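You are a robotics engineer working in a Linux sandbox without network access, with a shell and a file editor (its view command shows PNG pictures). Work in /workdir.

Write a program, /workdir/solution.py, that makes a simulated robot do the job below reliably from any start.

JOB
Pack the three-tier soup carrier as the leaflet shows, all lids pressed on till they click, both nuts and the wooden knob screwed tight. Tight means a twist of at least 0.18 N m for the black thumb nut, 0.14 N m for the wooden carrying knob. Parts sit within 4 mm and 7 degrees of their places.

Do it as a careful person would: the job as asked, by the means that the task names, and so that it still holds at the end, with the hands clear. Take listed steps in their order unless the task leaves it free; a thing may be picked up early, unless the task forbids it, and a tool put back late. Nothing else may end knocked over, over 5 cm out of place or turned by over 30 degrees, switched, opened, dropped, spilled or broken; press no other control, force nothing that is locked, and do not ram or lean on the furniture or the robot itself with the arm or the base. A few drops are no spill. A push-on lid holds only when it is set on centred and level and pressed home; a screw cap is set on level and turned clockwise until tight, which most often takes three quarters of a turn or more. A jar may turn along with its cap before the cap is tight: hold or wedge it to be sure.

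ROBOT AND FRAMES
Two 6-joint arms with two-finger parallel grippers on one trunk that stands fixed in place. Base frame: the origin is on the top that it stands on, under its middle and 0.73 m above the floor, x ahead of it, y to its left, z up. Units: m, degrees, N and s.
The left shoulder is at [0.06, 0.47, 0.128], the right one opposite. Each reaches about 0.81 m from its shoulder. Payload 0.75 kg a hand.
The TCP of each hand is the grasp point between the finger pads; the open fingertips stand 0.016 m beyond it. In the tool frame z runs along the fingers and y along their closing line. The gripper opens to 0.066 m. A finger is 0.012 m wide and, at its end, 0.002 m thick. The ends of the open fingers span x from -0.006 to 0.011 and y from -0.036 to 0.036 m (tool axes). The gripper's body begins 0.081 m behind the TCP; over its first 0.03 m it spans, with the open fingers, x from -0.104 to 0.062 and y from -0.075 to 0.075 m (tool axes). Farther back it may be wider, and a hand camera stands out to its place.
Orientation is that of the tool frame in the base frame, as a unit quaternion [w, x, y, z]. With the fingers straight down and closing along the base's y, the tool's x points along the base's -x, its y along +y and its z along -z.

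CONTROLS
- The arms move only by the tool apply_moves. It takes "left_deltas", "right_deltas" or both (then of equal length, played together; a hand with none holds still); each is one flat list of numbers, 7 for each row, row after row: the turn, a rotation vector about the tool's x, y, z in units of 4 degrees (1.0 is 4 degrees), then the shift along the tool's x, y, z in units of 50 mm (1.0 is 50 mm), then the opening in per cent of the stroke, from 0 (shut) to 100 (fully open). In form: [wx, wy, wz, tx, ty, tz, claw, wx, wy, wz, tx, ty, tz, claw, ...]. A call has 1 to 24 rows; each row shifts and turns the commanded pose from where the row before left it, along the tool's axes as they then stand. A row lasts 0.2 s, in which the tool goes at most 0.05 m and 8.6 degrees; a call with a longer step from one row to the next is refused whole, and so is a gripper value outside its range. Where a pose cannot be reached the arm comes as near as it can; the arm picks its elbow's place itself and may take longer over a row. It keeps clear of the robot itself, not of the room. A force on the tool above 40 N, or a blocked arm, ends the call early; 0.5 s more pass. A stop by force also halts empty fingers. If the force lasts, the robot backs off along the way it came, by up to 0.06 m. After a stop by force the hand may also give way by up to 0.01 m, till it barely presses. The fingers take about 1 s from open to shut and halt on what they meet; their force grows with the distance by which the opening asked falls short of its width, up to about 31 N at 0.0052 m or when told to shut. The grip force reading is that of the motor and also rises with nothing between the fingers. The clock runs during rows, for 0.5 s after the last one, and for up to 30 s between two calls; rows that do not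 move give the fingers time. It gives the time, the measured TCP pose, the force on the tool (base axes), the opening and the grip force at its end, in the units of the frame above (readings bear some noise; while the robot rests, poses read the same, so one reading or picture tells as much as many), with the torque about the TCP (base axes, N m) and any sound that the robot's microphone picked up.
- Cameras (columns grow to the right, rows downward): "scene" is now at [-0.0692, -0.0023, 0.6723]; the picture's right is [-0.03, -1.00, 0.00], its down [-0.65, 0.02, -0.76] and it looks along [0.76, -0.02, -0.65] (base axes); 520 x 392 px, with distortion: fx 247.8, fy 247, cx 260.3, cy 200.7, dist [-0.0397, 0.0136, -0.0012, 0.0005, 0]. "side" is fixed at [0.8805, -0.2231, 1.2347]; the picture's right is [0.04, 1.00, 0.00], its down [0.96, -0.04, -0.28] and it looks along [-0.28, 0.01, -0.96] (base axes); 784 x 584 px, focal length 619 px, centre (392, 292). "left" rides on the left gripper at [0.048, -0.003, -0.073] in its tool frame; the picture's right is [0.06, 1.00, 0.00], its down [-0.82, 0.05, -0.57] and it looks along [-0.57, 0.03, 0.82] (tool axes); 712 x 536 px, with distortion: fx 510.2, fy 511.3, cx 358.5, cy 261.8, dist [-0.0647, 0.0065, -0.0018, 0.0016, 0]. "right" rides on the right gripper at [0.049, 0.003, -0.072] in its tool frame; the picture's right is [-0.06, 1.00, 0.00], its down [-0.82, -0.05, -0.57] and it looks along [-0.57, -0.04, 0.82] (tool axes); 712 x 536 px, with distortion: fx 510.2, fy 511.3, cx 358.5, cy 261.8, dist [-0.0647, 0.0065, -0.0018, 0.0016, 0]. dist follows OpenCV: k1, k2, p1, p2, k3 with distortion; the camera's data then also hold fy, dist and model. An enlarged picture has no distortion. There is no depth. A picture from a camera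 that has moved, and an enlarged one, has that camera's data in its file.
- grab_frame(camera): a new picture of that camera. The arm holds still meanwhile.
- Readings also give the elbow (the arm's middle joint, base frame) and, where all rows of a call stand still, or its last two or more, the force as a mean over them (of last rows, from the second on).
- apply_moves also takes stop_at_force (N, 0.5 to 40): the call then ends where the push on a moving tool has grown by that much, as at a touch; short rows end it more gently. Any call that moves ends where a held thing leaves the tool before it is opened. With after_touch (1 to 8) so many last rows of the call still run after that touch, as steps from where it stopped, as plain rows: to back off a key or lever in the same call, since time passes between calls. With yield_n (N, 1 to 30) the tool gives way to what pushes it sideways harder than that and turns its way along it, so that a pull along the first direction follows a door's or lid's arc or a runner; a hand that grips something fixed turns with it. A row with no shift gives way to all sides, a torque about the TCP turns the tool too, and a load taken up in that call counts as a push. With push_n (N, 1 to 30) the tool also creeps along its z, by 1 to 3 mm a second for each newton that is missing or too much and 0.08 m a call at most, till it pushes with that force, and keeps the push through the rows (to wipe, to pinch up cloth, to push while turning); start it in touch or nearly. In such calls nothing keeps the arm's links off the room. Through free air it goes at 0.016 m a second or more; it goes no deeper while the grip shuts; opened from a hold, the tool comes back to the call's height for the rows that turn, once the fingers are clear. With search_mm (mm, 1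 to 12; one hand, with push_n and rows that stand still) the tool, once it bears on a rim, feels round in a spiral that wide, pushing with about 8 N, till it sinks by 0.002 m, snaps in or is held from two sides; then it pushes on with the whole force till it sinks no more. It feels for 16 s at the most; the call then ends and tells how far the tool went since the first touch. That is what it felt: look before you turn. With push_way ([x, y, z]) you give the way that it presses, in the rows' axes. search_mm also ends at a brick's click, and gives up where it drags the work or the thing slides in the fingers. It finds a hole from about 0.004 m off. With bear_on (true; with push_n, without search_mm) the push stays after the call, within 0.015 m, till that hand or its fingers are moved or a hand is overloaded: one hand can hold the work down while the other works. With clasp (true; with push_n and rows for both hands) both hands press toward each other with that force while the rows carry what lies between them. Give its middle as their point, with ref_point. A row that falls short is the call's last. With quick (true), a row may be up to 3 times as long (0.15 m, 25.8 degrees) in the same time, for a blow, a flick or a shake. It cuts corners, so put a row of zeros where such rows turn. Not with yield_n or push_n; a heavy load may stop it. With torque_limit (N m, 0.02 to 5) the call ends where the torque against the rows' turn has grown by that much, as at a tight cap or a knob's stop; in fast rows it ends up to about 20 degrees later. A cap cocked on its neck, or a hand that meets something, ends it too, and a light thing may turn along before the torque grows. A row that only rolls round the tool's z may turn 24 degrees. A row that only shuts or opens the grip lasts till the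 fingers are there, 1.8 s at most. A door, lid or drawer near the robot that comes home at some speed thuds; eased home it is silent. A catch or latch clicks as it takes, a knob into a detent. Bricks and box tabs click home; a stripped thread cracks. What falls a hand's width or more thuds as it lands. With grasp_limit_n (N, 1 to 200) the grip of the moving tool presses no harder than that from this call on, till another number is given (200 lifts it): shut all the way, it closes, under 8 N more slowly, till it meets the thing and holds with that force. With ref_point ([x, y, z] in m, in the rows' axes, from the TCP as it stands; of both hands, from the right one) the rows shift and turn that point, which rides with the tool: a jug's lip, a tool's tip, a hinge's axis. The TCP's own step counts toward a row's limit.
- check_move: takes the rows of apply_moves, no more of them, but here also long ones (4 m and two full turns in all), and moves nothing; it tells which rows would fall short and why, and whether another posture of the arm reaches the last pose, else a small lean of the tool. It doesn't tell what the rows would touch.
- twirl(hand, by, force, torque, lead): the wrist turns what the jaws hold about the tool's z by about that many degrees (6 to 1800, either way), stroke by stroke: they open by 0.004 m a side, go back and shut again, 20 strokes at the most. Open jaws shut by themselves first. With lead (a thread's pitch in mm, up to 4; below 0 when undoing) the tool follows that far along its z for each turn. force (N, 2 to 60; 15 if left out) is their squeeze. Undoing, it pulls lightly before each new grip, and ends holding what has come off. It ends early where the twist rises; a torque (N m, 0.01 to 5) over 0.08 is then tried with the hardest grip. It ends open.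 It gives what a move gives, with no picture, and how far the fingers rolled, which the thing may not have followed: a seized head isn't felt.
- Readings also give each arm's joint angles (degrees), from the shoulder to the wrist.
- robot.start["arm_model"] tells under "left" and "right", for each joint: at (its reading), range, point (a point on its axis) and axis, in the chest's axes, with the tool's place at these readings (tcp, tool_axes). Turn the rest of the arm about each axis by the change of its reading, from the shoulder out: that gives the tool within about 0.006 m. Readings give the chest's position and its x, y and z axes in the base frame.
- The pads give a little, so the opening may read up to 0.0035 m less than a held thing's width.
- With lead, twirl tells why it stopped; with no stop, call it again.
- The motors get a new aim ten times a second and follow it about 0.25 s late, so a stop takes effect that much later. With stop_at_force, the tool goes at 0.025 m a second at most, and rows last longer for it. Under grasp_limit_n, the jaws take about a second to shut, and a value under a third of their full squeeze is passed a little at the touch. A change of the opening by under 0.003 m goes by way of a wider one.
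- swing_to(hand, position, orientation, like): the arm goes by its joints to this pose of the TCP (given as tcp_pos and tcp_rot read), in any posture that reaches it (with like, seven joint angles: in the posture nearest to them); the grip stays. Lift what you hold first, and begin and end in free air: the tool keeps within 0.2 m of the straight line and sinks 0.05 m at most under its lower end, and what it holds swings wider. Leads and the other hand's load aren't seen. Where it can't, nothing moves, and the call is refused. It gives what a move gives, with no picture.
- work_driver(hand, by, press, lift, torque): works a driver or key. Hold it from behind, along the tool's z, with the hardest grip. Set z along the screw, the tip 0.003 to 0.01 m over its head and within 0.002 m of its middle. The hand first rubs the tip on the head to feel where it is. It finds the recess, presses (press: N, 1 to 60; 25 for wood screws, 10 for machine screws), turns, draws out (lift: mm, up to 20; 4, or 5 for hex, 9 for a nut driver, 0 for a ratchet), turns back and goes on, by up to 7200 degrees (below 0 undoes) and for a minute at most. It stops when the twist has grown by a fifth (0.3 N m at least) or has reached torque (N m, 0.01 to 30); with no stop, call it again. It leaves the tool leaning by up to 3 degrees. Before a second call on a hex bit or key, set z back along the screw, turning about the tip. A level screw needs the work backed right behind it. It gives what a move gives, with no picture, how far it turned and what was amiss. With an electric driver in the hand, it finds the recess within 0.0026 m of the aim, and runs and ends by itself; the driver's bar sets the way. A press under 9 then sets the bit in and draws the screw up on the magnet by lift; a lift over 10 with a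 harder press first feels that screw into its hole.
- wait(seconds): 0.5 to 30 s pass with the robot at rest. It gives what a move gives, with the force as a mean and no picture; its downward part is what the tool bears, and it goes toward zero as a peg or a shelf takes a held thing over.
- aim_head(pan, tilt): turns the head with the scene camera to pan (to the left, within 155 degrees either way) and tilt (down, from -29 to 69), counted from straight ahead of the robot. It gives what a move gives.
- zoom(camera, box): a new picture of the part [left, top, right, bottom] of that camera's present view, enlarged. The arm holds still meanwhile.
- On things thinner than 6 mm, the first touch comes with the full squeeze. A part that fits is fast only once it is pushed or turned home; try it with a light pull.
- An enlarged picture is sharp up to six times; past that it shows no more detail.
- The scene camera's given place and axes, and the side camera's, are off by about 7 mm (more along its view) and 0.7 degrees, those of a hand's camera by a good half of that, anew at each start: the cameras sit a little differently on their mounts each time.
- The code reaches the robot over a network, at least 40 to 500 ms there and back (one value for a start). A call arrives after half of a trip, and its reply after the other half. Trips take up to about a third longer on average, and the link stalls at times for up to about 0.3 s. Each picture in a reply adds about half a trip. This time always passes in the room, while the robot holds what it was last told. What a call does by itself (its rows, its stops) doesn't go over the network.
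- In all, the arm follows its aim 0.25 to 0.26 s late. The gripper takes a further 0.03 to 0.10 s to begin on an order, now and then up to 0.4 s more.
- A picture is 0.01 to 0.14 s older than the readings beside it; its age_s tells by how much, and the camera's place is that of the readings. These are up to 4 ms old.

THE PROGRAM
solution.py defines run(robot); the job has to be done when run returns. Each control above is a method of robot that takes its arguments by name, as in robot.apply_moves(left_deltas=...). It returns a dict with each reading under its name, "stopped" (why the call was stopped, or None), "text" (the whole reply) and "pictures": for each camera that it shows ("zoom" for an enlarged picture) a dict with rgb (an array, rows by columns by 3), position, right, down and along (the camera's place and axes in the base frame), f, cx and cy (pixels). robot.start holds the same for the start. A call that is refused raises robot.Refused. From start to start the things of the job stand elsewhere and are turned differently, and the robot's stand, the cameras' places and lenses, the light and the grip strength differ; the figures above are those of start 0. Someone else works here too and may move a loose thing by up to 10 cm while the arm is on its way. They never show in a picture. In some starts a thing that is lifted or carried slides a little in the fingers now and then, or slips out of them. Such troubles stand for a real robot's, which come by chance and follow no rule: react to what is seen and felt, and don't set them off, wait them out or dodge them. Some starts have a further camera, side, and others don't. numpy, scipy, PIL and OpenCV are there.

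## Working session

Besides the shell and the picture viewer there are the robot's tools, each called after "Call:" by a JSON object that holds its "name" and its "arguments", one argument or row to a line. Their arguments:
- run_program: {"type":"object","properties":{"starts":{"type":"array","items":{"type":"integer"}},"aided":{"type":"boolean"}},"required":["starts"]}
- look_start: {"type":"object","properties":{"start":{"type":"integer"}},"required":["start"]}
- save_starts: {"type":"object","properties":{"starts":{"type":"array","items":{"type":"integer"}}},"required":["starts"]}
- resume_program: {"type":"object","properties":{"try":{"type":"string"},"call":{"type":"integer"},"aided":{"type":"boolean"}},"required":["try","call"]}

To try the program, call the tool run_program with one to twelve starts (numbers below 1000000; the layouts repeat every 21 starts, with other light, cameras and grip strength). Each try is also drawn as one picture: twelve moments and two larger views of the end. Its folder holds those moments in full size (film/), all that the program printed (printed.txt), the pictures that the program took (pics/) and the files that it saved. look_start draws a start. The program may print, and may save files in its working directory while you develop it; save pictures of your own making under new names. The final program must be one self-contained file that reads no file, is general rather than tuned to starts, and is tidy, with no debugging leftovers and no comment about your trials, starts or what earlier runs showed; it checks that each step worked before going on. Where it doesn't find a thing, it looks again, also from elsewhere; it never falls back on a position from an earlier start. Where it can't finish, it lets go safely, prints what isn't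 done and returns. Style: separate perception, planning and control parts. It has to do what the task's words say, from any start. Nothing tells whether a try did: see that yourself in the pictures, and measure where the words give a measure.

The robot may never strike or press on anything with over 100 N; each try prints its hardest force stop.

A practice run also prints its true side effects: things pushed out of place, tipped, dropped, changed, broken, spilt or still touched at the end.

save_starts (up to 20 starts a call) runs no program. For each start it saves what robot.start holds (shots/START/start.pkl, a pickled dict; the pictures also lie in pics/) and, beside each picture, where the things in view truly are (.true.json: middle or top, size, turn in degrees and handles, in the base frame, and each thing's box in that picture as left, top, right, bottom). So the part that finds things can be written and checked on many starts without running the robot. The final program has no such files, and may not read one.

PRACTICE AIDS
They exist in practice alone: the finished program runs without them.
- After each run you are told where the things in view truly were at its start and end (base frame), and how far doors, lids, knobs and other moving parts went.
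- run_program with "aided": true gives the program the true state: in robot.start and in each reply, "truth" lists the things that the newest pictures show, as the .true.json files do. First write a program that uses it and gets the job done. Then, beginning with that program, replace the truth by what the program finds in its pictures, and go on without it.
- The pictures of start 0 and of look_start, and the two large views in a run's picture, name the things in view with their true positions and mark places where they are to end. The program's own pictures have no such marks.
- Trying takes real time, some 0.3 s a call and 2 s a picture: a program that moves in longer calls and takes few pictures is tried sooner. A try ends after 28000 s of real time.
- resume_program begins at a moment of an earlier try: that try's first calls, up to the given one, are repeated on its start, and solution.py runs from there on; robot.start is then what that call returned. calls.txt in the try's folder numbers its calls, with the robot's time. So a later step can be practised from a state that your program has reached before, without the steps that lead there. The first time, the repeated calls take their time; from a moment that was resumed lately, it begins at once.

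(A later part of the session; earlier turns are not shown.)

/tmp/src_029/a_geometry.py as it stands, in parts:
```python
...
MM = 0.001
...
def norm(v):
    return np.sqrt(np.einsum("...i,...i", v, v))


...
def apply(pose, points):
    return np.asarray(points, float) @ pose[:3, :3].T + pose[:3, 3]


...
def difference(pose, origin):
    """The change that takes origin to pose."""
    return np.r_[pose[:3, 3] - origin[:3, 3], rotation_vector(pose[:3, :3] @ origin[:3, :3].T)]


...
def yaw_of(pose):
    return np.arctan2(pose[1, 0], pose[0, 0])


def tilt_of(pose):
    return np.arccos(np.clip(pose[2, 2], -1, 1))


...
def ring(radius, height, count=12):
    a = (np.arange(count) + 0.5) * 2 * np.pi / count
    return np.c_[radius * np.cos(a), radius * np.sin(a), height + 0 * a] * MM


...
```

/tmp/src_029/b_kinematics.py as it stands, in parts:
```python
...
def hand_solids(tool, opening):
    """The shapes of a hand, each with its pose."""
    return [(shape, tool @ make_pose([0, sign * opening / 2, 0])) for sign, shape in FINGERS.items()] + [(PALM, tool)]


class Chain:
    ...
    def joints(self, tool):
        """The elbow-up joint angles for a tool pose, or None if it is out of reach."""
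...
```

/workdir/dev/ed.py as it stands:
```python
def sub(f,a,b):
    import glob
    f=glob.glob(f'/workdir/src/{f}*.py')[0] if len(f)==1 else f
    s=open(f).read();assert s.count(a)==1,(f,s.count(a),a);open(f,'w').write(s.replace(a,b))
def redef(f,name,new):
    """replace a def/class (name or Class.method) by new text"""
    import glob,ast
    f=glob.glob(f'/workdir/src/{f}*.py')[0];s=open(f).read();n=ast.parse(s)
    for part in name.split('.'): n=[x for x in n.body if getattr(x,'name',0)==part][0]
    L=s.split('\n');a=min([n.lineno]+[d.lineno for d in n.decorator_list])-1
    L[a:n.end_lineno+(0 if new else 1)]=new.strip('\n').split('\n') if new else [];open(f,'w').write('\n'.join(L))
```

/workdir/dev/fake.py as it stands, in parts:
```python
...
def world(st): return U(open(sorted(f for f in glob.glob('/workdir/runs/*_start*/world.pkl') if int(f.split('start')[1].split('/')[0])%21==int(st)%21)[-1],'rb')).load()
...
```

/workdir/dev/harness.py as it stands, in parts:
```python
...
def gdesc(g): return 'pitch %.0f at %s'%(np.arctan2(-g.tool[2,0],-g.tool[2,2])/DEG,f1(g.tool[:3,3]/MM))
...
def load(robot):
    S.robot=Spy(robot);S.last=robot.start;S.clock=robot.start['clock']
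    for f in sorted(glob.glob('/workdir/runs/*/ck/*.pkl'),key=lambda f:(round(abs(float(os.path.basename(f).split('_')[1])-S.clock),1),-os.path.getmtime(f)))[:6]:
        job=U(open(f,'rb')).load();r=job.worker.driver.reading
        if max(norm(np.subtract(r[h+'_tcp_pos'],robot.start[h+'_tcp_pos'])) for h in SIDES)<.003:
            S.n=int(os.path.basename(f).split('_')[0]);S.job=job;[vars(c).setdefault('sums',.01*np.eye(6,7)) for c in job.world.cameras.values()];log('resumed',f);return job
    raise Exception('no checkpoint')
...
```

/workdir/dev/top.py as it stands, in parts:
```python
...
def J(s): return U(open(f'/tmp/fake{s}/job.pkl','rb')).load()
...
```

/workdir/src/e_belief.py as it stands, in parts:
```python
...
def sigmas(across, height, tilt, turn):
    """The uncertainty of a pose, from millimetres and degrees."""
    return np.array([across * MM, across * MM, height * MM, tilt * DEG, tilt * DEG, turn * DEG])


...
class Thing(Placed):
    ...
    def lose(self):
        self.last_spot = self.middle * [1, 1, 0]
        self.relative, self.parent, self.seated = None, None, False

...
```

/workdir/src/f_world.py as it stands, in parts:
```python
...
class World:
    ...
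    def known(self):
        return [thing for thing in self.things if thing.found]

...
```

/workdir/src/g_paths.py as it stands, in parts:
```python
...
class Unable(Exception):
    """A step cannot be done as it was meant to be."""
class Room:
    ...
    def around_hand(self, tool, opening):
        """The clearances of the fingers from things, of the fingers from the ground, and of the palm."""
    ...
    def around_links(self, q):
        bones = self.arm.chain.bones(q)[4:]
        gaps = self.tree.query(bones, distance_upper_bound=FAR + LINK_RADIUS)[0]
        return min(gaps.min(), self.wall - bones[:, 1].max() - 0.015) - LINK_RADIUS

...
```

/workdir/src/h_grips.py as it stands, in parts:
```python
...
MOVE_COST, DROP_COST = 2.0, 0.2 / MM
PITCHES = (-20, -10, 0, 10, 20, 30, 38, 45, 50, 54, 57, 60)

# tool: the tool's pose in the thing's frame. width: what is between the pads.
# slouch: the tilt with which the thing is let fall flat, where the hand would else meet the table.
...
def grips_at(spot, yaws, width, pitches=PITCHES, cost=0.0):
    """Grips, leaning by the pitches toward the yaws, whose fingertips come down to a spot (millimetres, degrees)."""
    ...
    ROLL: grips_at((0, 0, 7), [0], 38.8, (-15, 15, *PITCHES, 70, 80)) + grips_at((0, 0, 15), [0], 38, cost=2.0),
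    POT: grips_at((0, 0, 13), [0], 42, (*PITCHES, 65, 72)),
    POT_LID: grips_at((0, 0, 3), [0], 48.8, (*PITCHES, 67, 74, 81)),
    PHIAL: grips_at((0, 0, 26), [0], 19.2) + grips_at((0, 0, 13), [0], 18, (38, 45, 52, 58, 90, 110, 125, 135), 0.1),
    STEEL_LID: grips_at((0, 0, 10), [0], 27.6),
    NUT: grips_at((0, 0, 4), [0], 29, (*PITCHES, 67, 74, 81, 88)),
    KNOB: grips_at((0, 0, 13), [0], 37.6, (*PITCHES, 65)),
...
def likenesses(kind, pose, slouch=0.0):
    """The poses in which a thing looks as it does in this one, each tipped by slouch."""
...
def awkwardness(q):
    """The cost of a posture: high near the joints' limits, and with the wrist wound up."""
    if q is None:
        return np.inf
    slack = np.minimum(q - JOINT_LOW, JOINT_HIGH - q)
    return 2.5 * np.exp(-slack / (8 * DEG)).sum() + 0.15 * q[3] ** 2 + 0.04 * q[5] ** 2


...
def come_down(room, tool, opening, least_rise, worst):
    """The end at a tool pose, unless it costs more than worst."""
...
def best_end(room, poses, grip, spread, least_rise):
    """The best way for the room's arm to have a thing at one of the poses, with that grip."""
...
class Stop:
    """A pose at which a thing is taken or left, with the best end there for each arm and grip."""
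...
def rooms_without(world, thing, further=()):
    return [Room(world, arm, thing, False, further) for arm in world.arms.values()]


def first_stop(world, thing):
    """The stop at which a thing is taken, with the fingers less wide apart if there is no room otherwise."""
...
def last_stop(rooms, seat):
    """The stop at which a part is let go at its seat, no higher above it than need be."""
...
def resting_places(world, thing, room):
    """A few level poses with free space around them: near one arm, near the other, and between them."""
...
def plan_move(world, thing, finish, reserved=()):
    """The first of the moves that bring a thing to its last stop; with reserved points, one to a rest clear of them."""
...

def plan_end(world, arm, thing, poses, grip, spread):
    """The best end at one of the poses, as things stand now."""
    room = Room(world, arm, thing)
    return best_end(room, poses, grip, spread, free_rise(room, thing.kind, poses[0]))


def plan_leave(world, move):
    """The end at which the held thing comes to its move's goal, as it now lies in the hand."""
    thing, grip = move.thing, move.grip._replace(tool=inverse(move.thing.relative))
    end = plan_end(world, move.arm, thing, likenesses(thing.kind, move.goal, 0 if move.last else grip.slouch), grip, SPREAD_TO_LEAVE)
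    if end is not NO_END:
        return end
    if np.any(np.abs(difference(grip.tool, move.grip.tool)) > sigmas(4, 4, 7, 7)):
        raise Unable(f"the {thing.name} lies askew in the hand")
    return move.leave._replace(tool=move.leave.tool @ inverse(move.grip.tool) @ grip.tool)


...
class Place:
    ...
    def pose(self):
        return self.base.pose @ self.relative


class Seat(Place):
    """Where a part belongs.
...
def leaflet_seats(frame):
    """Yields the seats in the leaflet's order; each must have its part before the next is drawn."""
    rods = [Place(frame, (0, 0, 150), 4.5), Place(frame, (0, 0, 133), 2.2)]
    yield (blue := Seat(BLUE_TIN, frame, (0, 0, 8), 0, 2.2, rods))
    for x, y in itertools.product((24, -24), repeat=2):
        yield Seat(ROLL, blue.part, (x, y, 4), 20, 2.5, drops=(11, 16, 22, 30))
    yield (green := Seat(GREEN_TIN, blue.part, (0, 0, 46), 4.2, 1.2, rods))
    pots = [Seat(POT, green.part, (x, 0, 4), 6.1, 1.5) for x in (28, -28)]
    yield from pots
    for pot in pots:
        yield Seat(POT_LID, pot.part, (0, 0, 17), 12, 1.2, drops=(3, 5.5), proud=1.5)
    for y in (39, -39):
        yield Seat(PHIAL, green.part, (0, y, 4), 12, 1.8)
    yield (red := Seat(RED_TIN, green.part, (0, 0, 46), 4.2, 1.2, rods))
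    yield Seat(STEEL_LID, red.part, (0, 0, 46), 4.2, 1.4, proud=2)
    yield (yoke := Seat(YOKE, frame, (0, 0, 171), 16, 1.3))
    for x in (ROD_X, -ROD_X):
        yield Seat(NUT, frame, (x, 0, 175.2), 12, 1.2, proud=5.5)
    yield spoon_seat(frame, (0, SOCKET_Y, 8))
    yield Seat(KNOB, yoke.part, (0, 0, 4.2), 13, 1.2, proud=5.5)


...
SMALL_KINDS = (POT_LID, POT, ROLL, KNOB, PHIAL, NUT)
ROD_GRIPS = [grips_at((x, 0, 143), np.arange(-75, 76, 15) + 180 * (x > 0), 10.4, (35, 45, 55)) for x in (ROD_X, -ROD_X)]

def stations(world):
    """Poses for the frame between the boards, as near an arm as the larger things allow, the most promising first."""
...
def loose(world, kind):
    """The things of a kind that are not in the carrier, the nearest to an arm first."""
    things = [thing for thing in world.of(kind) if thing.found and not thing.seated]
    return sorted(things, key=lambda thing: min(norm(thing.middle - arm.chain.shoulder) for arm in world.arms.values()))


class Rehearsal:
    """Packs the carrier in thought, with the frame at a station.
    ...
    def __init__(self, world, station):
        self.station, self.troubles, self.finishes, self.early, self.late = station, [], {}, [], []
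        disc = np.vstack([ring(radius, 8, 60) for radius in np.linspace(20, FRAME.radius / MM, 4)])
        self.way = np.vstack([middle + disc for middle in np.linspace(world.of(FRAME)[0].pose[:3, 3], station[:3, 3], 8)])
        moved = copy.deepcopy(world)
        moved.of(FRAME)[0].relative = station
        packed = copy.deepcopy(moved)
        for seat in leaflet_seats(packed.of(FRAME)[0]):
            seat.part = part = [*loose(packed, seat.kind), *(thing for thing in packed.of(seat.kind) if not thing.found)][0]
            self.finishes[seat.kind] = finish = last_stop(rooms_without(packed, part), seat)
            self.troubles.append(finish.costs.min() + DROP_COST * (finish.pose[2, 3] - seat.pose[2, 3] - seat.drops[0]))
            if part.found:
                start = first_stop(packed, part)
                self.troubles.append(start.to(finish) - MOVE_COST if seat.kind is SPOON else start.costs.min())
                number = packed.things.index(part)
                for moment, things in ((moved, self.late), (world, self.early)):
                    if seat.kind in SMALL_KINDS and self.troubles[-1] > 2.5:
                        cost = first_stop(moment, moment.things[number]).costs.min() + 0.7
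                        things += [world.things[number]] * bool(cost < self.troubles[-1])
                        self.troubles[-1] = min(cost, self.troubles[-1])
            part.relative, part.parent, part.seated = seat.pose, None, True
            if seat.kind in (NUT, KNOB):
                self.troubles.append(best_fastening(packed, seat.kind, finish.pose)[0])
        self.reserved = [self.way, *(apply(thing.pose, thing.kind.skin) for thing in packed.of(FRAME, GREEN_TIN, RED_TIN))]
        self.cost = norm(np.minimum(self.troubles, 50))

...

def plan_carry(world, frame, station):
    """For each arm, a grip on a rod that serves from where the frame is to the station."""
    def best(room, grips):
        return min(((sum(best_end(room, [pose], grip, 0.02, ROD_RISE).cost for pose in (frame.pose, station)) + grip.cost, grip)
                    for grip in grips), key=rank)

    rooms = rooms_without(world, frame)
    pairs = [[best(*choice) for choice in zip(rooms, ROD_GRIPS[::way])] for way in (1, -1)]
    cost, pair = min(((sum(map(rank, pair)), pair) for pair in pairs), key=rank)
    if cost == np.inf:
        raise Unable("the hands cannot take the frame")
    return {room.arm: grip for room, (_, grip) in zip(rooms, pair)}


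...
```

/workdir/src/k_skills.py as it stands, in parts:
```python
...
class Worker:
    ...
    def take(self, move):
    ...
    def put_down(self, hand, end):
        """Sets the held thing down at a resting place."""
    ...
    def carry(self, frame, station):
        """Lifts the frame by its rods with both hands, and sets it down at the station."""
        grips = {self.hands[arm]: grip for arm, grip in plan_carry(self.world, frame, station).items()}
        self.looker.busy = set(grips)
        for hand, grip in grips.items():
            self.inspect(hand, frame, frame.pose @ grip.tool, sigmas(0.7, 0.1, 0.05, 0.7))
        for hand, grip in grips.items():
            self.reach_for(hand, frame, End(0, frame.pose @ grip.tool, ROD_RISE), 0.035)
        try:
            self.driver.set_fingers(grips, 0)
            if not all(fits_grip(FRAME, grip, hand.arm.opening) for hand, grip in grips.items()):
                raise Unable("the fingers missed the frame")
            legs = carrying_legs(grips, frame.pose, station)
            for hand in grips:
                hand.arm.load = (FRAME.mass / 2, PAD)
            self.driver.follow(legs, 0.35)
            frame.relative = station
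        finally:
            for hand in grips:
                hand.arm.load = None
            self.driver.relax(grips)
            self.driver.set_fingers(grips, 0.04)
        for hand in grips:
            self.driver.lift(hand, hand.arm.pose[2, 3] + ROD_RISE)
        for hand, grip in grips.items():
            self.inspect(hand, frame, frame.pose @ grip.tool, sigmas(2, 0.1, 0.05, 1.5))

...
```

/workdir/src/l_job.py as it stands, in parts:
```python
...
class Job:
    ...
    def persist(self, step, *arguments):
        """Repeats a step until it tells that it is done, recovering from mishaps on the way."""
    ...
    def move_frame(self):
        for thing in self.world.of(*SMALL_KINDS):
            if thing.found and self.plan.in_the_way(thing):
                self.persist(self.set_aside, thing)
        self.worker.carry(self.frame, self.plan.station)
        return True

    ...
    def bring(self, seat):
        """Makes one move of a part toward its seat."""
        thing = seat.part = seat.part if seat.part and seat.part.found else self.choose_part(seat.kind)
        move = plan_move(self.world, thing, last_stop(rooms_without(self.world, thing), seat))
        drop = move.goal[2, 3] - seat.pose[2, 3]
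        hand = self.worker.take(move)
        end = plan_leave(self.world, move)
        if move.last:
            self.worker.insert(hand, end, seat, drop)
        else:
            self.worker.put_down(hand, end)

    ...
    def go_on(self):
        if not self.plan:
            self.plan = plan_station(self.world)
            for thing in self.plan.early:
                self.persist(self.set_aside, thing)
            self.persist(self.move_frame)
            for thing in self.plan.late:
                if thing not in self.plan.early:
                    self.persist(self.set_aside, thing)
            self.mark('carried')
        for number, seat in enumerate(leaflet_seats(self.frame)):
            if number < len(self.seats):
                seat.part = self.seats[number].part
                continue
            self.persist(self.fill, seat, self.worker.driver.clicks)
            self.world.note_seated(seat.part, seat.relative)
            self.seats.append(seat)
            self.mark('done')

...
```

View /tmp/m.png

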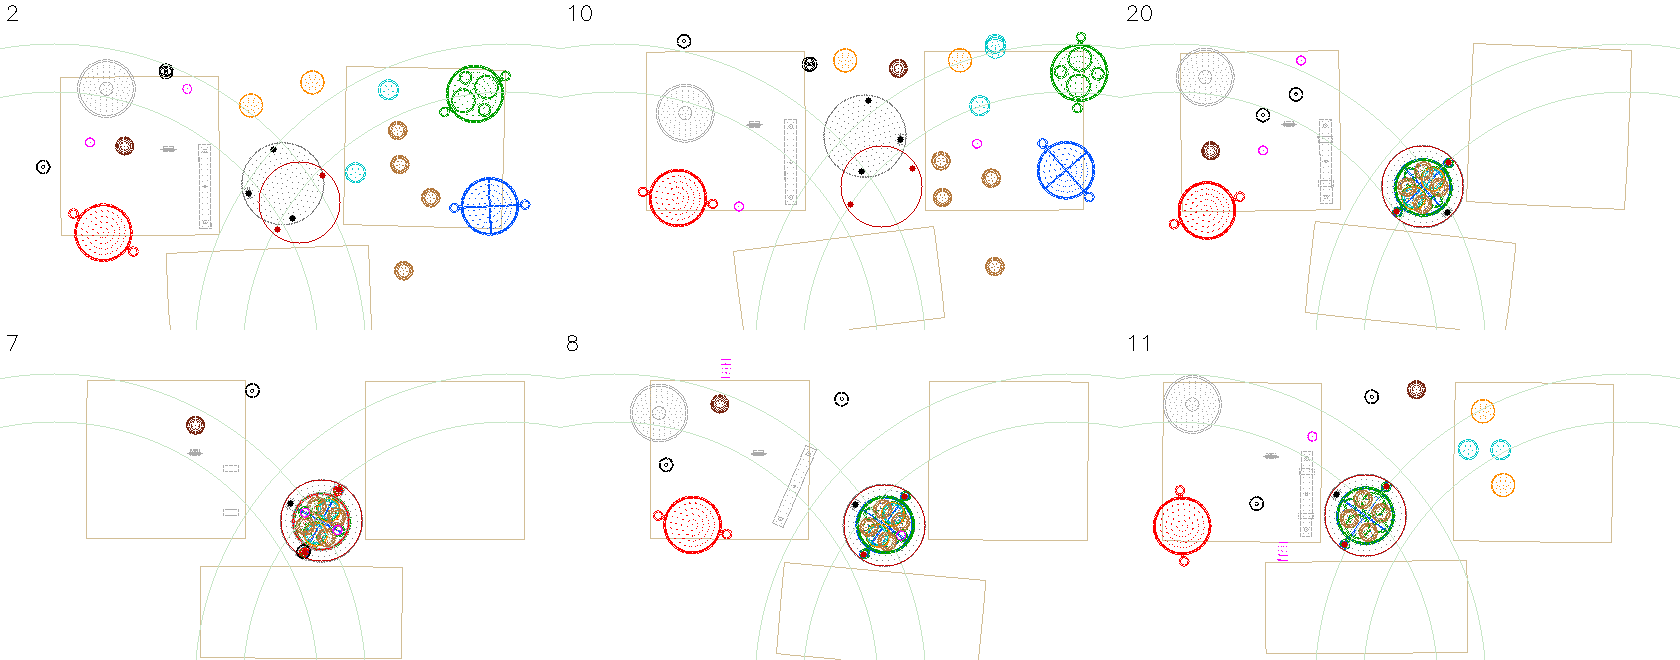

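```bash
cd /workdir && cat > /tmp/e.py <<'E'
from ed import *
sub('h','POT: grips_at((0, 0, 13), [0], 42, (*PITCHES, 65, 72)),','POT: grips_at((0, 0, 13), [0], 42, (*PITCHES, 65, 72)) + grips_at((0, 0, 20.5), [0], 42, STEEP_PITCHES, 1.0),')
sub('h','POT_LID: grips_at((0, 0, 3), [0], 48.8, (*PITCHES, 67, 74, 81)),','''POT_LID: grips_at((0, 0, 3), [0], 48.8, (*PITCHES, 67, 74, 81))
    + grips_at((0, 0, 6.5), [0], 48.8, STEEP_PITCHES, 1.2) + grips_at((0, 0, 10), [0], 48.8, STEEP_PITCHES, 5.0),''')
sub('h','''PHIAL: grips_at((0, 0, 26), [0], 19.2) + grips_at(''','''PHIAL: grips_at((0, 0, 26), [0], 19.2) + grips_at((0, 0, 30), [0], 19.2, STEEP_PITCHES, 1.0)
    + grips_at(''')
sub('h','NUT: grips_at((0, 0, 4), [0], 29, (*PITCHES, 67, 74, 81, 88)),','NUT: grips_at((0, 0, 4), [0], 29, (*PITCHES, 67, 74, 81, 88)) + grips_at((0, 0, 10), [0], 29, STEEP_PITCHES, 4.0),')
sub('h','''54, 57, 60)
''','''54, 57, 60)
STEEP_PITCHES = (10, 20, 26, 32, 38, 44, 50)
''')
sub('h','(x, 0, 4), 6.1, 1.5)','(x, 0, 4), 6.1, 1.5, drops=(0, 3, 8))')
sub('h','(0, y, 4), 12, 1.8)','(0, y, 4), 12, 1.8, drops=(0, 4, 8))')
sub('h','''np.arange(-75, 76, 15) + 180 * (x > 0)''','''np.arange(-150, 151, 15) + 180 * (x > 0)''')
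redef('h','plan_carry','''
def apart(grips):
    """Tells whether two hands with these grips on the frame keep clear of each other, also as they come down."""
    skins = [np.vstack([apply(pose, HAND_SKINS[shape]) for shape, pose in hand_solids(grip.tool, 0.04)]) for grip in grips]
    tree = cKDTree(skins[0])
    return all(tree.query(skins[1] + way * ROD_RISE * UP, distance_upper_bound=0.03)[0].min() > 0.025 for way in (-1, 0, 1))


def plan_carry(world, frame, station):
    """For each arm, a grip on a rod that serves from where the frame is to the station; the cost of these comes first."""
    def options(room, grips):
        costs = [sum(best_end(room, [pose], grip, 0.02, ROD_RISE).cost for pose in (frame.pose, station)) for grip in grips]
        return [(cost + grip.cost, grip) for cost, grip in zip(costs, grips) if cost < np.inf]

    rooms = rooms_without(world, frame)
    pairs = [(one[0] + other[0], (one[1], other[1])) for way in (1, -1)
             for one, other in itertools.product(*map(options, rooms, ROD_GRIPS[::way]))]
    cost, grips = next((pair for pair in sorted(pairs, key=rank) if apart(pair[1])), (np.inf, ()))
    return cost, {room.arm: grip for room, grip in zip(rooms, grips)}
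''')
sub('k','''plan_carry(self.world, frame, station).items()}
''','''plan_carry(self.world, frame, station)[1].items()}
        if not grips:
            raise Unable("the hands cannot take the frame")
''')
sub('h','''        self.station, self.troubles, self.finishes, self.early, self.late = station, [], {}, [], []
''','''        self.station, self.finishes, self.early, self.late = station, {}, [], []
        self.troubles = [plan_carry(world, world.of(FRAME)[0], station)[0] / 2]
''')
sub('h','self.cost = norm(np.minimum(self.troubles, 50))','self.cost = norm(np.minimum(self.troubles, 50)) if self.troubles[0] < np.inf else np.inf')
E
./py /tmp/e.py; cat > dev/reh.py <<'E'
from rv import *
import fake
for s in sys.argv[1:]:
    W=fake.world(s);print(s,'frame',W.of(FRAME)[0].pose[:2,3]/MM,'%.0f'%(yaw_of(W.of(FRAME)[0].pose)/DEG))
    for t in W.things: t.grips_tried=[]
    for st in stations(W):
        t0=time.time();R=Rehearsal(W,st);print('  ',(st[:2,3]/MM).round(),'%4.0f'%(yaw_of(st)/DEG),'%.1f'%R.cost,{i:round(float(x),1) for i,x in enumerate(R.troubles) if x>3},[t.name for t in R.early],[t.name for t in R.late],'%.0fs'%(time.time()-t0),flush=True)
        if max(R.troubles)<3.5: break
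E
(./py dev/reh.py 2 10 9 > /tmp/a.txt 2>&1 & ./py dev/reh.py 20 11 7 > /tmp/b.txt 2>&1; wait); cut -c1-170 /tmp/a.txt /tmp/b.txt
```

```text
2 frame [418.2  -4.9] -165
   [379.0 -40.0]  140 7.0 {} [] [] 7s
10 frame [517.4 -50.9] -5
   [412.0 -85.0]  -35 11.7 {20: 8.2, 38: 5.6} ['roll'] ['roll', 'phial'] 9s
   [412.0 -85.0]   -5 51.2 {9: 3.7, 20: 8.2, 38: inf} [] ['phial'] 9s
   [412.0 -85.0]  -60 11.0 {9: 3.1, 20: 8.2} ['roll'] ['roll', 'phial'] 10s
   [412.0 -85.0]   25 50.9 {20: 5.3, 33: 3.0, 38: inf} [] ['pot lid', 'phial'] 8s
   [412.0 -85.0]   50 51.0 {15: 3.2, 19: 3.6, 20: 5.3, 33: 3.2, 38: inf} [] ['pot lid', 'phial'] 8s
   [403.0 -19.0]   25 51.1 {7: 3.2, 15: 3.2, 20: 4.6, 33: 3.7, 38: inf} [] ['roll'] 9s
   [403.0 -19.0]   -5 51.1 {9: 3.7, 20: 4.6, 33: 3.7, 38: inf} [] ['roll'] 9s
   [403.0 -19.0]   50 51.1 {7: 4.0, 20: 4.6, 38: inf} [] ['roll'] 9s
   [403.0 -19.0]  -35 10.3 {9: 4.1, 20: 4.6} [] ['roll'] 9s
   [403.0 -19.0]  -60 9.4 {20: 4.6} [] ['roll'] 8s
9 frame [522.8   9.5] 90
   [421.0 -34.0]  120 10.3 {3: 3.4, 7: 4.4} [] ['roll'] 9s
   [421.0 -34.0]  145 10.9 {3: 4.7, 7: 4.3} [] ['roll'] 9s
   [421.0 -34.0]   90 11.6 {7: 5.2, 9: 3.7, 15: 3.4, 38: 4.0} [] ['roll'] 9s
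   [421.0 -34.0]   60 51.2 {7: 4.9, 9: 3.6, 15: 3.0, 19: 3.1, 33: 3.1, 38: inf} [] ['roll'] 9s
   [421.0 -34.0]   35 51.3 {7: 4.0, 9: 3.6, 15: 4.4, 19: 3.3, 33: 4.1, 38: inf} [] ['roll'] 9s
   [421.0  31.0]   60 51.1 {3: 4.4, 5: 3.2, 30: 3.9, 38: inf} [] ['roll'] 9s
   [421.0  31.0]   35 71.4 {3: 3.6, 7: 4.3, 30: inf, 38: inf} [] ['roll'] 9s
   [421.0  31.0]   90 10.7 {3: 5.8, 5: 3.7} ['roll'] ['roll'] 9s
   [421.0  31.0]  120 11.5 {3: 6.1, 5: 3.6, 13: 3.1, 17: 3.2, 36: 3.3} [] [] 8s
   [421.0  31.0]  145 11.1 {3: 3.9, 5: 3.6, 13: 4.2, 17: 3.3, 36: 4.2} [] [] 8s
20 frame [543.9   5.2] -76
   [412.0 -46.0]  -46 8.0 {5: 3.6, 9: 3.0} ['roll'] ['roll'] 9s
   [412.0 -46.0]  -76 7.9 {5: 4.3} ['roll'] ['roll'] 9s
   [412.0 -46.0]  -21 50.7 {9: 3.7, 38: inf} [] ['roll'] 9s
   [412.0 -46.0] -106 8.9 {3: 3.7, 5: 4.0} [] [] 8s
   [412.0 -46.0] -131 9.6 {3: 4.0, 5: 3.6, 13: 3.2, 17: 3.6, 36: 3.7} ['roll'] ['roll'] 10s
   [421.0  31.0] -131 12.2 {5: 3.6, 9: 4.3, 30: 8.4} ['roll'] ['roll'] 9s
   [421.0  31.0]  -76 10.3 {7: 3.7, 9: 5.9} [] ['roll'] 9s
   [421.0  31.0] -106 9.0 {9: 4.7} [] ['roll'] 9s
   [421.0  31.0]  -46 10.5 {7: 3.6, 9: 4.5, 15: 3.5, 19: 3.7, 33: 3.7} [] ['roll'] 10s
   [421.0  31.0]  -21 9.7 {7: 3.6, 15: 3.4, 33: 4.3} [] ['roll'] 8s
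11 frame [502.7  40.0] 89
   [415.0  73.0]   59 52.0 {3: 3.7, 22: inf, 38: 11.5, 40: 3.2} ['nut'] ['roll', 'nut'] 11s
   [415.0  73.0]   89 51.1 {3: 5.5, 5: 3.7, 22: inf, 36: 3.3, 40: 3.2} ['nut'] ['nut'] 11s
   [415.0  73.0]   34 72.2 {3: 3.5, 22: inf, 30: inf, 38: 11.5, 40: 3.2} [] ['nut'] 10s
   [415.0 -16.0]  144 51.2 {3: 4.7, 7: 4.3, 22: inf, 36: 3.1, 40: 3.2, 41: 3.2} ['roll'] ['roll'] 11s
   [415.0  73.0]  119 51.1 {3: 4.5, 5: 3.9, 13: 4.4, 17: 3.2, 22: inf, 36: 3.7, 40: 3.2} ['nut'] ['nut'] 11s
   [415.0 -16.0]  119 51.4 {3: 4.6, 7: 5.6, 15: 3.3, 19: 3.3, 22: inf, 40: 3.2, 41: 3.2} ['roll'] ['roll'] 12s
   [415.0 -16.0]   89 51.4 {7: 5.7, 9: 3.8, 15: 3.6, 22: inf, 38: 3.8, 40: 3.2, 41: 3.2} [] ['roll'] 11s
   [415.0  73.0]  144 50.9 {3: 3.1, 5: 3.8, 17: 3.2, 22: inf, 36: 3.6, 40: 3.2} ['nut'] ['nut'] 11s
   [415.0 -16.0]   59 71.8 {7: 6.2, 9: 4.4, 15: 4.4, 19: 3.7, 22: inf, 38: inf, 40: 3.2, 41: 3.3} [] ['roll'] 11s
   [415.0 -16.0]   34 71.6 {7: 4.6, 9: 3.6, 15: 4.0, 22: inf, 33: 3.7, 38: inf, 40: 3.2, 41: 3.2} [] ['roll'] 11s
7 frame [516.5 -38.9] 96
   [403.0 -85.0]  126 9.7 {20: 4.7, 35: 5.3} [] [] 7s
   [403.0 -85.0]   96 10.8 {20: 3.8, 35: 5.3, 38: 5.7} [] [] 7s
   [403.0 -85.0]  151 9.1 {20: 3.8, 35: 5.3} [] [] 7s
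   [403.0 -85.0]   66 50.9 {20: 3.8, 33: 3.0, 35: 5.3, 38: inf} [] [] 7s
   [403.0 -85.0]   41 51.0 {15: 3.3, 19: 3.7, 20: 3.8, 33: 3.1, 35: 5.3, 38: inf} [] [] 7s
   [403.0 -19.0]   41 71.7 {7: 4.3, 19: 3.2, 20: 3.7, 30: inf, 33: 3.2, 35: 5.3, 38: inf} [] [] 9s
   [403.0 -19.0]   66 51.3 {7: 5.6, 20: 3.7, 35: 5.3, 38: inf} [] [] 8s
   [403.0 -19.0]   96 11.0 {7: 3.8, 20: 3.7, 35: 5.3} [] [] 7s
   [403.0 -19.0]  126 11.0 {3: 4.5, 20: 3.7, 35: 5.3} [] [] 8s
   [403.0 -19.0]  151 11.4 {3: 4.5, 20: 3.7, 35: 5.3} [] [] 8s
```

```bash
cd /workdir && grep -n "^PALM\|^FINGERS" -A5 src/b_kinematics.py | head -16; cat > dev/why.py <<'E'
from rv import *
import fake
def why(W,t,pose=None,spread=SPREAD_TO_LEAVE,n=6):
    pose=t.pose if pose is None else pose;out=[]
    for room in rooms_without(W,t):
        for g in GRIPS[t.kind]:
            for p in likenesses(t.kind,pose):
                tool=p@g.tool;q=room.arm.joints(tool)
                if q is None: continue
                c=np.r_[room.around_hand(tool,g.width+spread),room.around_links(q)]/MM
                out.append((-c.min(),gdesc(g),c,tool[:3,2],awkwardness(q),come_down(room,tool,g.width+spread,.03,99).cost))
    for o in sorted(out,key=rank)[:n]: print(*o[1:])
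if __name__=='__main__':
  for s in (11,8):
    W=fake.world(s);t=max(W.of(PHIAL),key=lambda t:tilt_of(t.pose));print(s,t.pose[:3,3]/MM,t.pose[:3,2].round(2).tolist());why(W,t)
E
./py dev/why.py; for s in 11 32 8 29; do ls shots/$s/pics/*true.json 2>/dev/null | head -1; done; python - <<'E'
import json,glob
for s in (11,8):
    seen=set()
    for f in glob.glob(f'/workdir/shots/{s}/pics/*true.json'):
        d=json.load(open(f));d=d if isinstance(d,list) else d.get('things',d)
        for t in d:
            if 'phial' in t['name'] and str(t['middle']) not in seen: seen.add(str(t['middle']));print(s,{k:v for k,v in t.items() if k!='box'})
E
```

```text
35:FINGERS = {sign: finger_shape(sign) for sign in (1, -1)}
36:PALM = Shape(
37-    Hull([(x * sx, y * sy, z) for x, y, z in ((22, 75, -81), (22, 75, -112), (24, 25, -81), (33, 25, -122))
38-          for sx in (1, -1) for sy in (1, -1)]),
39-    slab([(40, -79), (53, -70), (62, -83), (49, -92)], 12),
40-    slab([(-101.5, -95.7), (-63.5, -113.5), (-73, -134), (-111, -116.5)], 22),
41-    slab([(-25, -112), (-66, -120), (-73, -140), (-25, -150)], 16),
11 [358.6 243.8   7.8] [-1.0, 0.05, 0.01]
pitch 110 at [-8.2 0.0 16.3] [ 11.9  -1.6  20.0 217.9] [-0.4  0.0 -0.9] 0.6335353192768494 inf
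pitch 125 at [-7.7 0.0 11.6] [  4.4  -2.4  19.9 224.7] [-0.6  0.0 -0.8] 0.8623706963228228 inf
pitch 135 at [-7.1 0.0 8.5] [ 1.4 -2.5 17.2 14.8] [-0.7  0.0 -0.7] 1.0792241338975797 inf
pitch 110 at [-8.2 0.0 16.3] [ 16.7  -4.7  20.0 205.2] [-0.4 -0.2 -0.9] 2.8426564021038327 inf
pitch 110 at [-8.2 0.0 16.3] [  6.7  -4.7  20.0 233.5] [-0.3  0.3 -0.9] 0.3535064318657254 inf
pitch 90 at [-8.0 0.0 22.2] [ 12.4  -5.2   3.5 187.2] [-0.0 -0.5 -0.9] 1.4662906396893516 inf
8 [702.6 239.7   8.5] [1.0, -0.03, -0.02]
pitch 125 at [-7.7 0.0 11.6] [ -5.0  -2.0   3.4 158.3] [ 0.6 -0.0 -0.8] 1.726558501940801 inf
pitch 125 at [-7.7 0.0 11.6] [  4.0  -5.1   1.0 145.5] [ 0.6 -0.2 -0.8] 0.807430817340976 inf
pitch 135 at [-7.1 0.0 8.5] [ -5.1  -2.1   2.6 158.0] [ 0.7 -0.0 -0.7] 0.6646278541232523 inf
pitch 135 at [-7.1 0.0 8.5] [ -2.8  -5.2   2.3 147.2] [ 0.7 -0.2 -0.7] 0.73038058310524 inf
pitch 125 at [-7.7 0.0 11.6] [  5.2  -7.2   0.7 134.1] [ 0.6 -0.4 -0.7] 0.6866033005205858 inf
pitch 135 at [-7.1 0.0 8.5] [ -0.6  -7.3   1.2 137.6] [ 0.7 -0.4 -0.6] 1.0952889264098689 inf
shots/11/pics/000_left.true.json
shots/8/pics/000_left.true.json
shots/29/pics/000_left.true.jsonTraceback (most recent call last):
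  File "<stdin>", line 7, in <module>
KeyError: 'middle'
```

```bash
cd /workdir && cat > /tmp/e.py <<'E'
from ed import *
sub('h','''    + grips_at((0, 0, 13), [0], 18, (38, 45, 52, 58, 90, 110, 125, 135), 0.1),''','''    + grips_at((0, 0, 13), [0], 18, (45, 52, 58), 0.1) + grips_at((-6.3, 0, 11), [0], 18, (38, 45, 52, 58), 0.6)
    + grips_at((-2.5, 0, 12), [0], 18, [90]) + grips_at((-6.5, 0, 22), [0], 19, (110, 122, 135)),''')
sub('h','''def plan_end(''','''def hindrance(world, thing):
    """The small thing nearby without which a thing that is hard to take would be much easier to take, or None."""
    cost = min(first_stop(world, thing).costs.min(), 50)
    for other in sorted(world.known(), key=lambda other: norm(other.middle - thing.middle))[1:] if cost > 7 else ():
        if other.kind in SMALL_KINDS and not other.parent and norm(other.middle - thing.middle) < 0.16:
            cleared = copy.deepcopy(world)
            cleared.things[world.things.index(other)].lose()
            if first_stop(cleared, cleared.things[world.things.index(thing)]).costs.min() + first_stop(world, other).costs.min() + 3 < cost:
                return other
    return None


def plan_end(''')
redef('l','Job.set_aside','''
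    def set_aside(self, thing, *further):
        """Moves a thing to a rest that is clear of the frame's way and station, and of any further points."""
        move = plan_move(self.world, thing, self.plan.finishes[thing.kind], [*self.plan.reserved, *further])
        hand = self.worker.take(move)
        self.worker.put_down(hand, plan_leave(self.world, move))
        self.plan.late = [other for other in self.plan.late if other is not thing]
        return True

    def make_room_at(self, thing):
        if other := hindrance(self.world, thing):
            self.set_aside(other, *(thing.middle + ring(radius, 0, 30) for radius in (40, 80, 120)))
''')
sub('l','''        move = plan_move(self.world, thing, last_stop(''','''        self.make_room_at(thing)
        move = plan_move(self.world, thing, last_stop(''')
sub('l','''                if thing not in self.plan.early:
                    self.persist(self.set_aside, thing)
''','''                self.persist(self.set_aside, thing)
''')
sub('h','''    if np.any(np.abs(difference(grip.tool, move.grip.tool)) > sigmas(4, 4, 7, 7)):''','''    if np.any(np.abs(difference(grip.tool, move.grip.tool)) > sigmas(5, 5, 8, 8) * (2 if thing.kind is SPOON else 1)):''')
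E
./py /tmp/e.py; ./py dev/why.py | head -11;./fk 8 11 2 10 20 7
```

```text
11 [358.6 243.8   7.8] [-1.0, 0.05, 0.01]
pitch 110 at [-14.7 0.0 25.3] [  9.3   5.0  20.0 216.1] [-0.4  0.0 -0.9] 0.6088028225145571 0.7576837466664084
pitch 122 at [-14.3 0.0 21.6] [ 11.4   4.3  20.0 222.1] [-0.5  0.0 -0.8] 0.7843182813348202 0.9106798194666381
pitch 135 at [-13.6 0.0 17.5] [  6.1   4.1  16.8 227.6] [-0.7  0.0 -0.7] 1.0350558146986746 1.4467029844211245
pitch 110 at [-14.7 0.0 25.3] [ 10.0   1.5  20.0 203.1] [-0.4 -0.2 -0.9] 2.753730158813078 3.5306832822128507
pitch 110 at [-14.7 0.0 25.3] [  8.9   1.5  18.4 232.3] [-0.3  0.3 -0.9] 0.3421544804182232 1.1693513031701344
pitch 122 at [-14.3 0.0 21.6] [  7.7   0.9  20.0 236.5] [-0.5  0.2 -0.8] 0.4595502799699926 1.9218456485601036
8 [702.6 239.7   8.5] [1.0, -0.03, -0.02]
pitch 122 at [-14.3 0.0 21.6] [  4.2   1.1   6.8 145.1] [ 0.5 -0.2 -0.8] 2.185412296848282 4.561064663706814
pitch 122 at [-14.3 0.0 21.6] [ 12.9  -1.9   4.7 132.5] [ 0.5 -0.4 -0.7] 1.1658993201946668 inf
pitch 135 at [-13.6 0.0 17.5] [  5.5  -2.1  -4.0 136.6] [ 0.7 -0.4 -0.6] 0.9654410693408548 inf
11 GAVE UP no hand can place the pot lid 8
11 calls 319 cpu 103 moves 16 strokes 0 ['b', 'b'] {'no hand can place the pot lid': 12}
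8 calls 820 cpu 110 moves 27 strokes 32 ['m', 'b', 'b'] {}
2 calls 745 cpu 39 moves 23 strokes 36 ['b', 'b'] {}
20 calls 811 cpu 44 moves 22 strokes 46 [] {}
10 GAVE UP no hand can take the pot lid 9
10 calls 268 cpu 101 moves 13 strokes 0 ['m'] {'or reach for the hand at the pot lid': 1, 'no hand can take the pot lid': 11}
7 calls 770 cpu 71 moves 27 strokes 33 [] {'or reach for the hand at the pot lid': 1, 'the pot lid lies askew in the hand': 1}
```

```bash
cd /workdir && for s in 11 10; do grep -E "MOVE|FOUND" /tmp/fake$s/log.txt | tail -5 | cut -c1-140; done; cat > /tmp/t.py <<'E'
from why import *
from top import *
for s in (11,10):
    j=J(s);W=j.world
    for t in loose(W,POT_LID):
        st=first_stop(W,t);print(s,t.pose[:3,3]/MM,tilt_of(t.pose)/DEG,st.costs.reshape(2,-1).min(1));why(W,t,n=3)
        rooms=rooms_without(W,t)
        for p in resting_places(W,t,rooms[0]): print('   rest',p[:3,3]/MM,Stop(rooms,t.kind,p,rest=True).costs.reshape(2,-1).min(1))
    for p in W.of(POT): print(last_stop(rooms,Seat(POT_LID, p, (0, 0, 17), 12, 1.2, drops=(3, 5.5), proud=1.5)).costs.reshape(2,-1).min(1))
E
./py /tmp/t.py; ./py dev/top.py 11 10
```

```text
240 539s MOVE pot left pitch 20 at [-0.9 0.0 38.2] cost 4.4/12.5 [352.2 -26.3 -0.5] tilt 1 -> [515.3 373.1 9.0] rest
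255 579s MOVE pot left pitch 10 at [0.6 0.0 37.4] cost 0.1/5.0 [514.8 370.5 8.9] tilt 0 -> [415.8 100.1 58.0] SEAT
268 602s MOVE pot left pitch 10 at [0.6 0.0 37.4] cost 0.1/5.6 [518.1 373.4 9.1] tilt 1 -> [415.8 100.1 58.0] SEAT
286 637s MOVE pot right pitch 20 at [-0.9 0.0 30.7] cost 0.2/10.1 [552.0 -140.9 9.0] tilt 0 -> [354.0 -29.9 0.0] rest
301 672s MOVE pot left pitch 20 at [-0.9 0.0 38.2] cost 3.5/7.3 [353.9 -29.8 0.2] tilt 0 -> [415.3 44.1 58.0] SEAT
183 462s MOVE pot right pitch 20 at [-0.9 0.0 30.7] cost 0.1/3.2 [580.5 -290.4 9.1] tilt 0 -> [397.5 -61.5 58.0] SEAT
203 506s MOVE pot right pitch 50 at [-4.8 0.0 30.0] cost 0.4/6.5 [699.4 -322.4 7.3] tilt 21 -> [574.0 -403.0 9.0] rest
218 542s MOVE pot right pitch 20 at [-0.9 0.0 30.7] cost 0.1/3.2 [576.1 -401.1 9.3] tilt 0 -> [425.4 -110.1 57.9] SEAT
238 580s MOVE pot lid right pitch 20 at [-0.9 0.0 20.7] cost 1.3/4.2 [675.4 -249.1 9.0] tilt 0 -> [397.2 -61.0 78.0] SEAT
266 636s MOVE pot lid right pitch 60 at [-5.9 0.0 18.7] cost 6.4/15.2 [675.3 -10.0 -0.1] tilt 0 -> [574.0 -403.0 9.0] rest
11 [ 477.9 -214.0    9.1] 0.06791700134966615 [inf 0.2]
pitch 10 at [0.6 0.0 26.9] [ 20.0  10.4  20.0 803.6] [ 0.0 -0.2 -1.0] 0.2889294546217709 0.34497384806653264
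pitch 10 at [0.6 0.0 26.9] [ 20.0  10.4  20.0 804.8] [ 0.0 -0.2 -1.0] 0.22444593326900122 0.2804904068806852
pitch 20 at [-0.9 0.0 27.7] [ 20.0  10.4  20.0 768.5] [ 0.0 -0.3 -0.9] 0.39279359187718976 0.44883839485357047
   rest [368.7 -44.8   0.0] [inf 0.3]
   rest [515.3 373.1   9.0] [0.2 inf]
   rest [383.3 -59.7   0.0] [inf 0.3]
   rest [383.3 -74.6   0.0] [inf 0.3]
   rest [ 427.3 -149.3    9.0] [inf 0.2]
   rest [ 471.3 -209.0    9.0] [inf 0.2]
   rest [500.7 -74.6   0.0] [inf 0.4]
11 [ 631.6 -171.9    9.0] 0.057081537117932166 [inf 0.5]
pitch 50 at [-4.8 0.0 27.0] [ 20.0  10.4  20.0 952.5] [ 0.0  0.8 -0.6] 2.574502276222176 2.6305489669253963
pitch 44 at [-4.1 0.0 27.5] [ 20.0  10.4  20.0 937.6] [ 0.0  0.7 -0.7] 3.666526622256319 inf
pitch 50 at [-4.8 0.0 27.0] [ 20.0  10.4  20.0 947.3] [ 0.2  0.7 -0.6] 0.614243687283853 0.6702925674397655
   rest [ 398.0 -149.3    9.0] [inf 0.2]
   rest [368.7 -44.8   0.0] [inf 0.3]
   rest [383.3 -59.7   0.0] [inf 0.3]
   rest [427.3 -74.6   0.0] [inf 0.3]
   rest [530.0 -74.6   0.0] [inf 0.4]
   rest [500.7 -74.6   0.0] [inf 0.4]
   rest [ 559.3 -328.4    9.0] [inf 0.3]
   rest [515.3 373.1   9.0] [0.2 inf]
[0.8 inf]
[2.0 inf]
10 [676.6  -7.9  -0.0] 0.2815628773698969 [inf inf]
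pitch 67 at [-6.6 0.0 17.5] [-3.7  3.0 -7.7 16.2] [ 0.6  0.7 -0.4] 3.8569853827937672 inf
pitch 74 at [-7.1 0.0 16.1] [ -5.8   0.5 -21.1  12.4] [ 0.6  0.7 -0.3] 4.230438654191571 inf
pitch 60 at [-5.9 0.0 18.7] [ 11.7   2.9   5.5 -22.5] [ 0.7  0.5 -0.5] 3.463416608229214 inf
   rest [456.7 194.0   9.0] [0.2 inf]
   rest [544.7 -29.9   0.0] [1.3 3.9]
   rest [530.0  14.9   0.0] [0.5 5.3]
   rest [354.0  29.9   0.0] [0.5 inf]
   rest [398.0 164.2   9.0] [0.2 inf]
   rest [500.7  29.9   0.0] [0.5 3.7]
   rest [ 574.0 -403.0    9.0] [inf 0.3]
[inf 1.9]
[inf 0.9]
```

View /tmp/m.png

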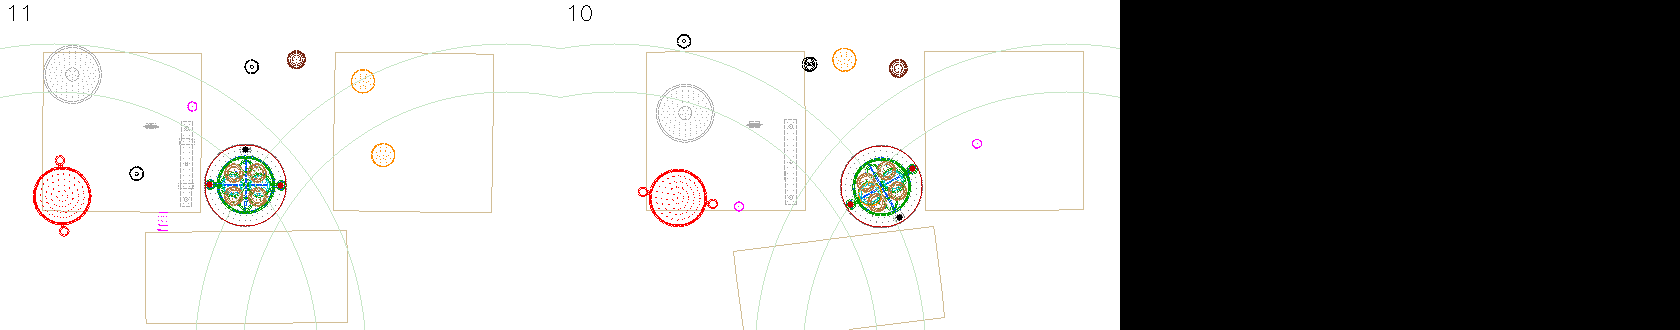

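```bash
cd /workdir; ls; wc -l src/*.py; ls runs | tail -20; nproc
```

```text
dev
fk
lg
lr
mont.py
pics
py
runs
shots
sm
solution.py
src
start0
v
   318 src/a_geometry.py
   108 src/b_kinematics.py
   117 src/c_parts.py
   339 src/d_vision.py
   209 src/e_belief.py
   297 src/f_world.py
   177 src/g_paths.py
   493 src/h_grips.py
   198 src/i_control.py
   163 src/j_looking.py
   355 src/k_skills.py
   111 src/l_job.py
  2885 total
029_start16
029_start17
029_start19
029_start20
029_start3
029_start4
029_start7
030_start13
031_start13
032_start13
033_start13
034_start21
034_start22
034_start24
034_start25
034_start26
034_start33
034_start34
034_start35
035_start24
2
```

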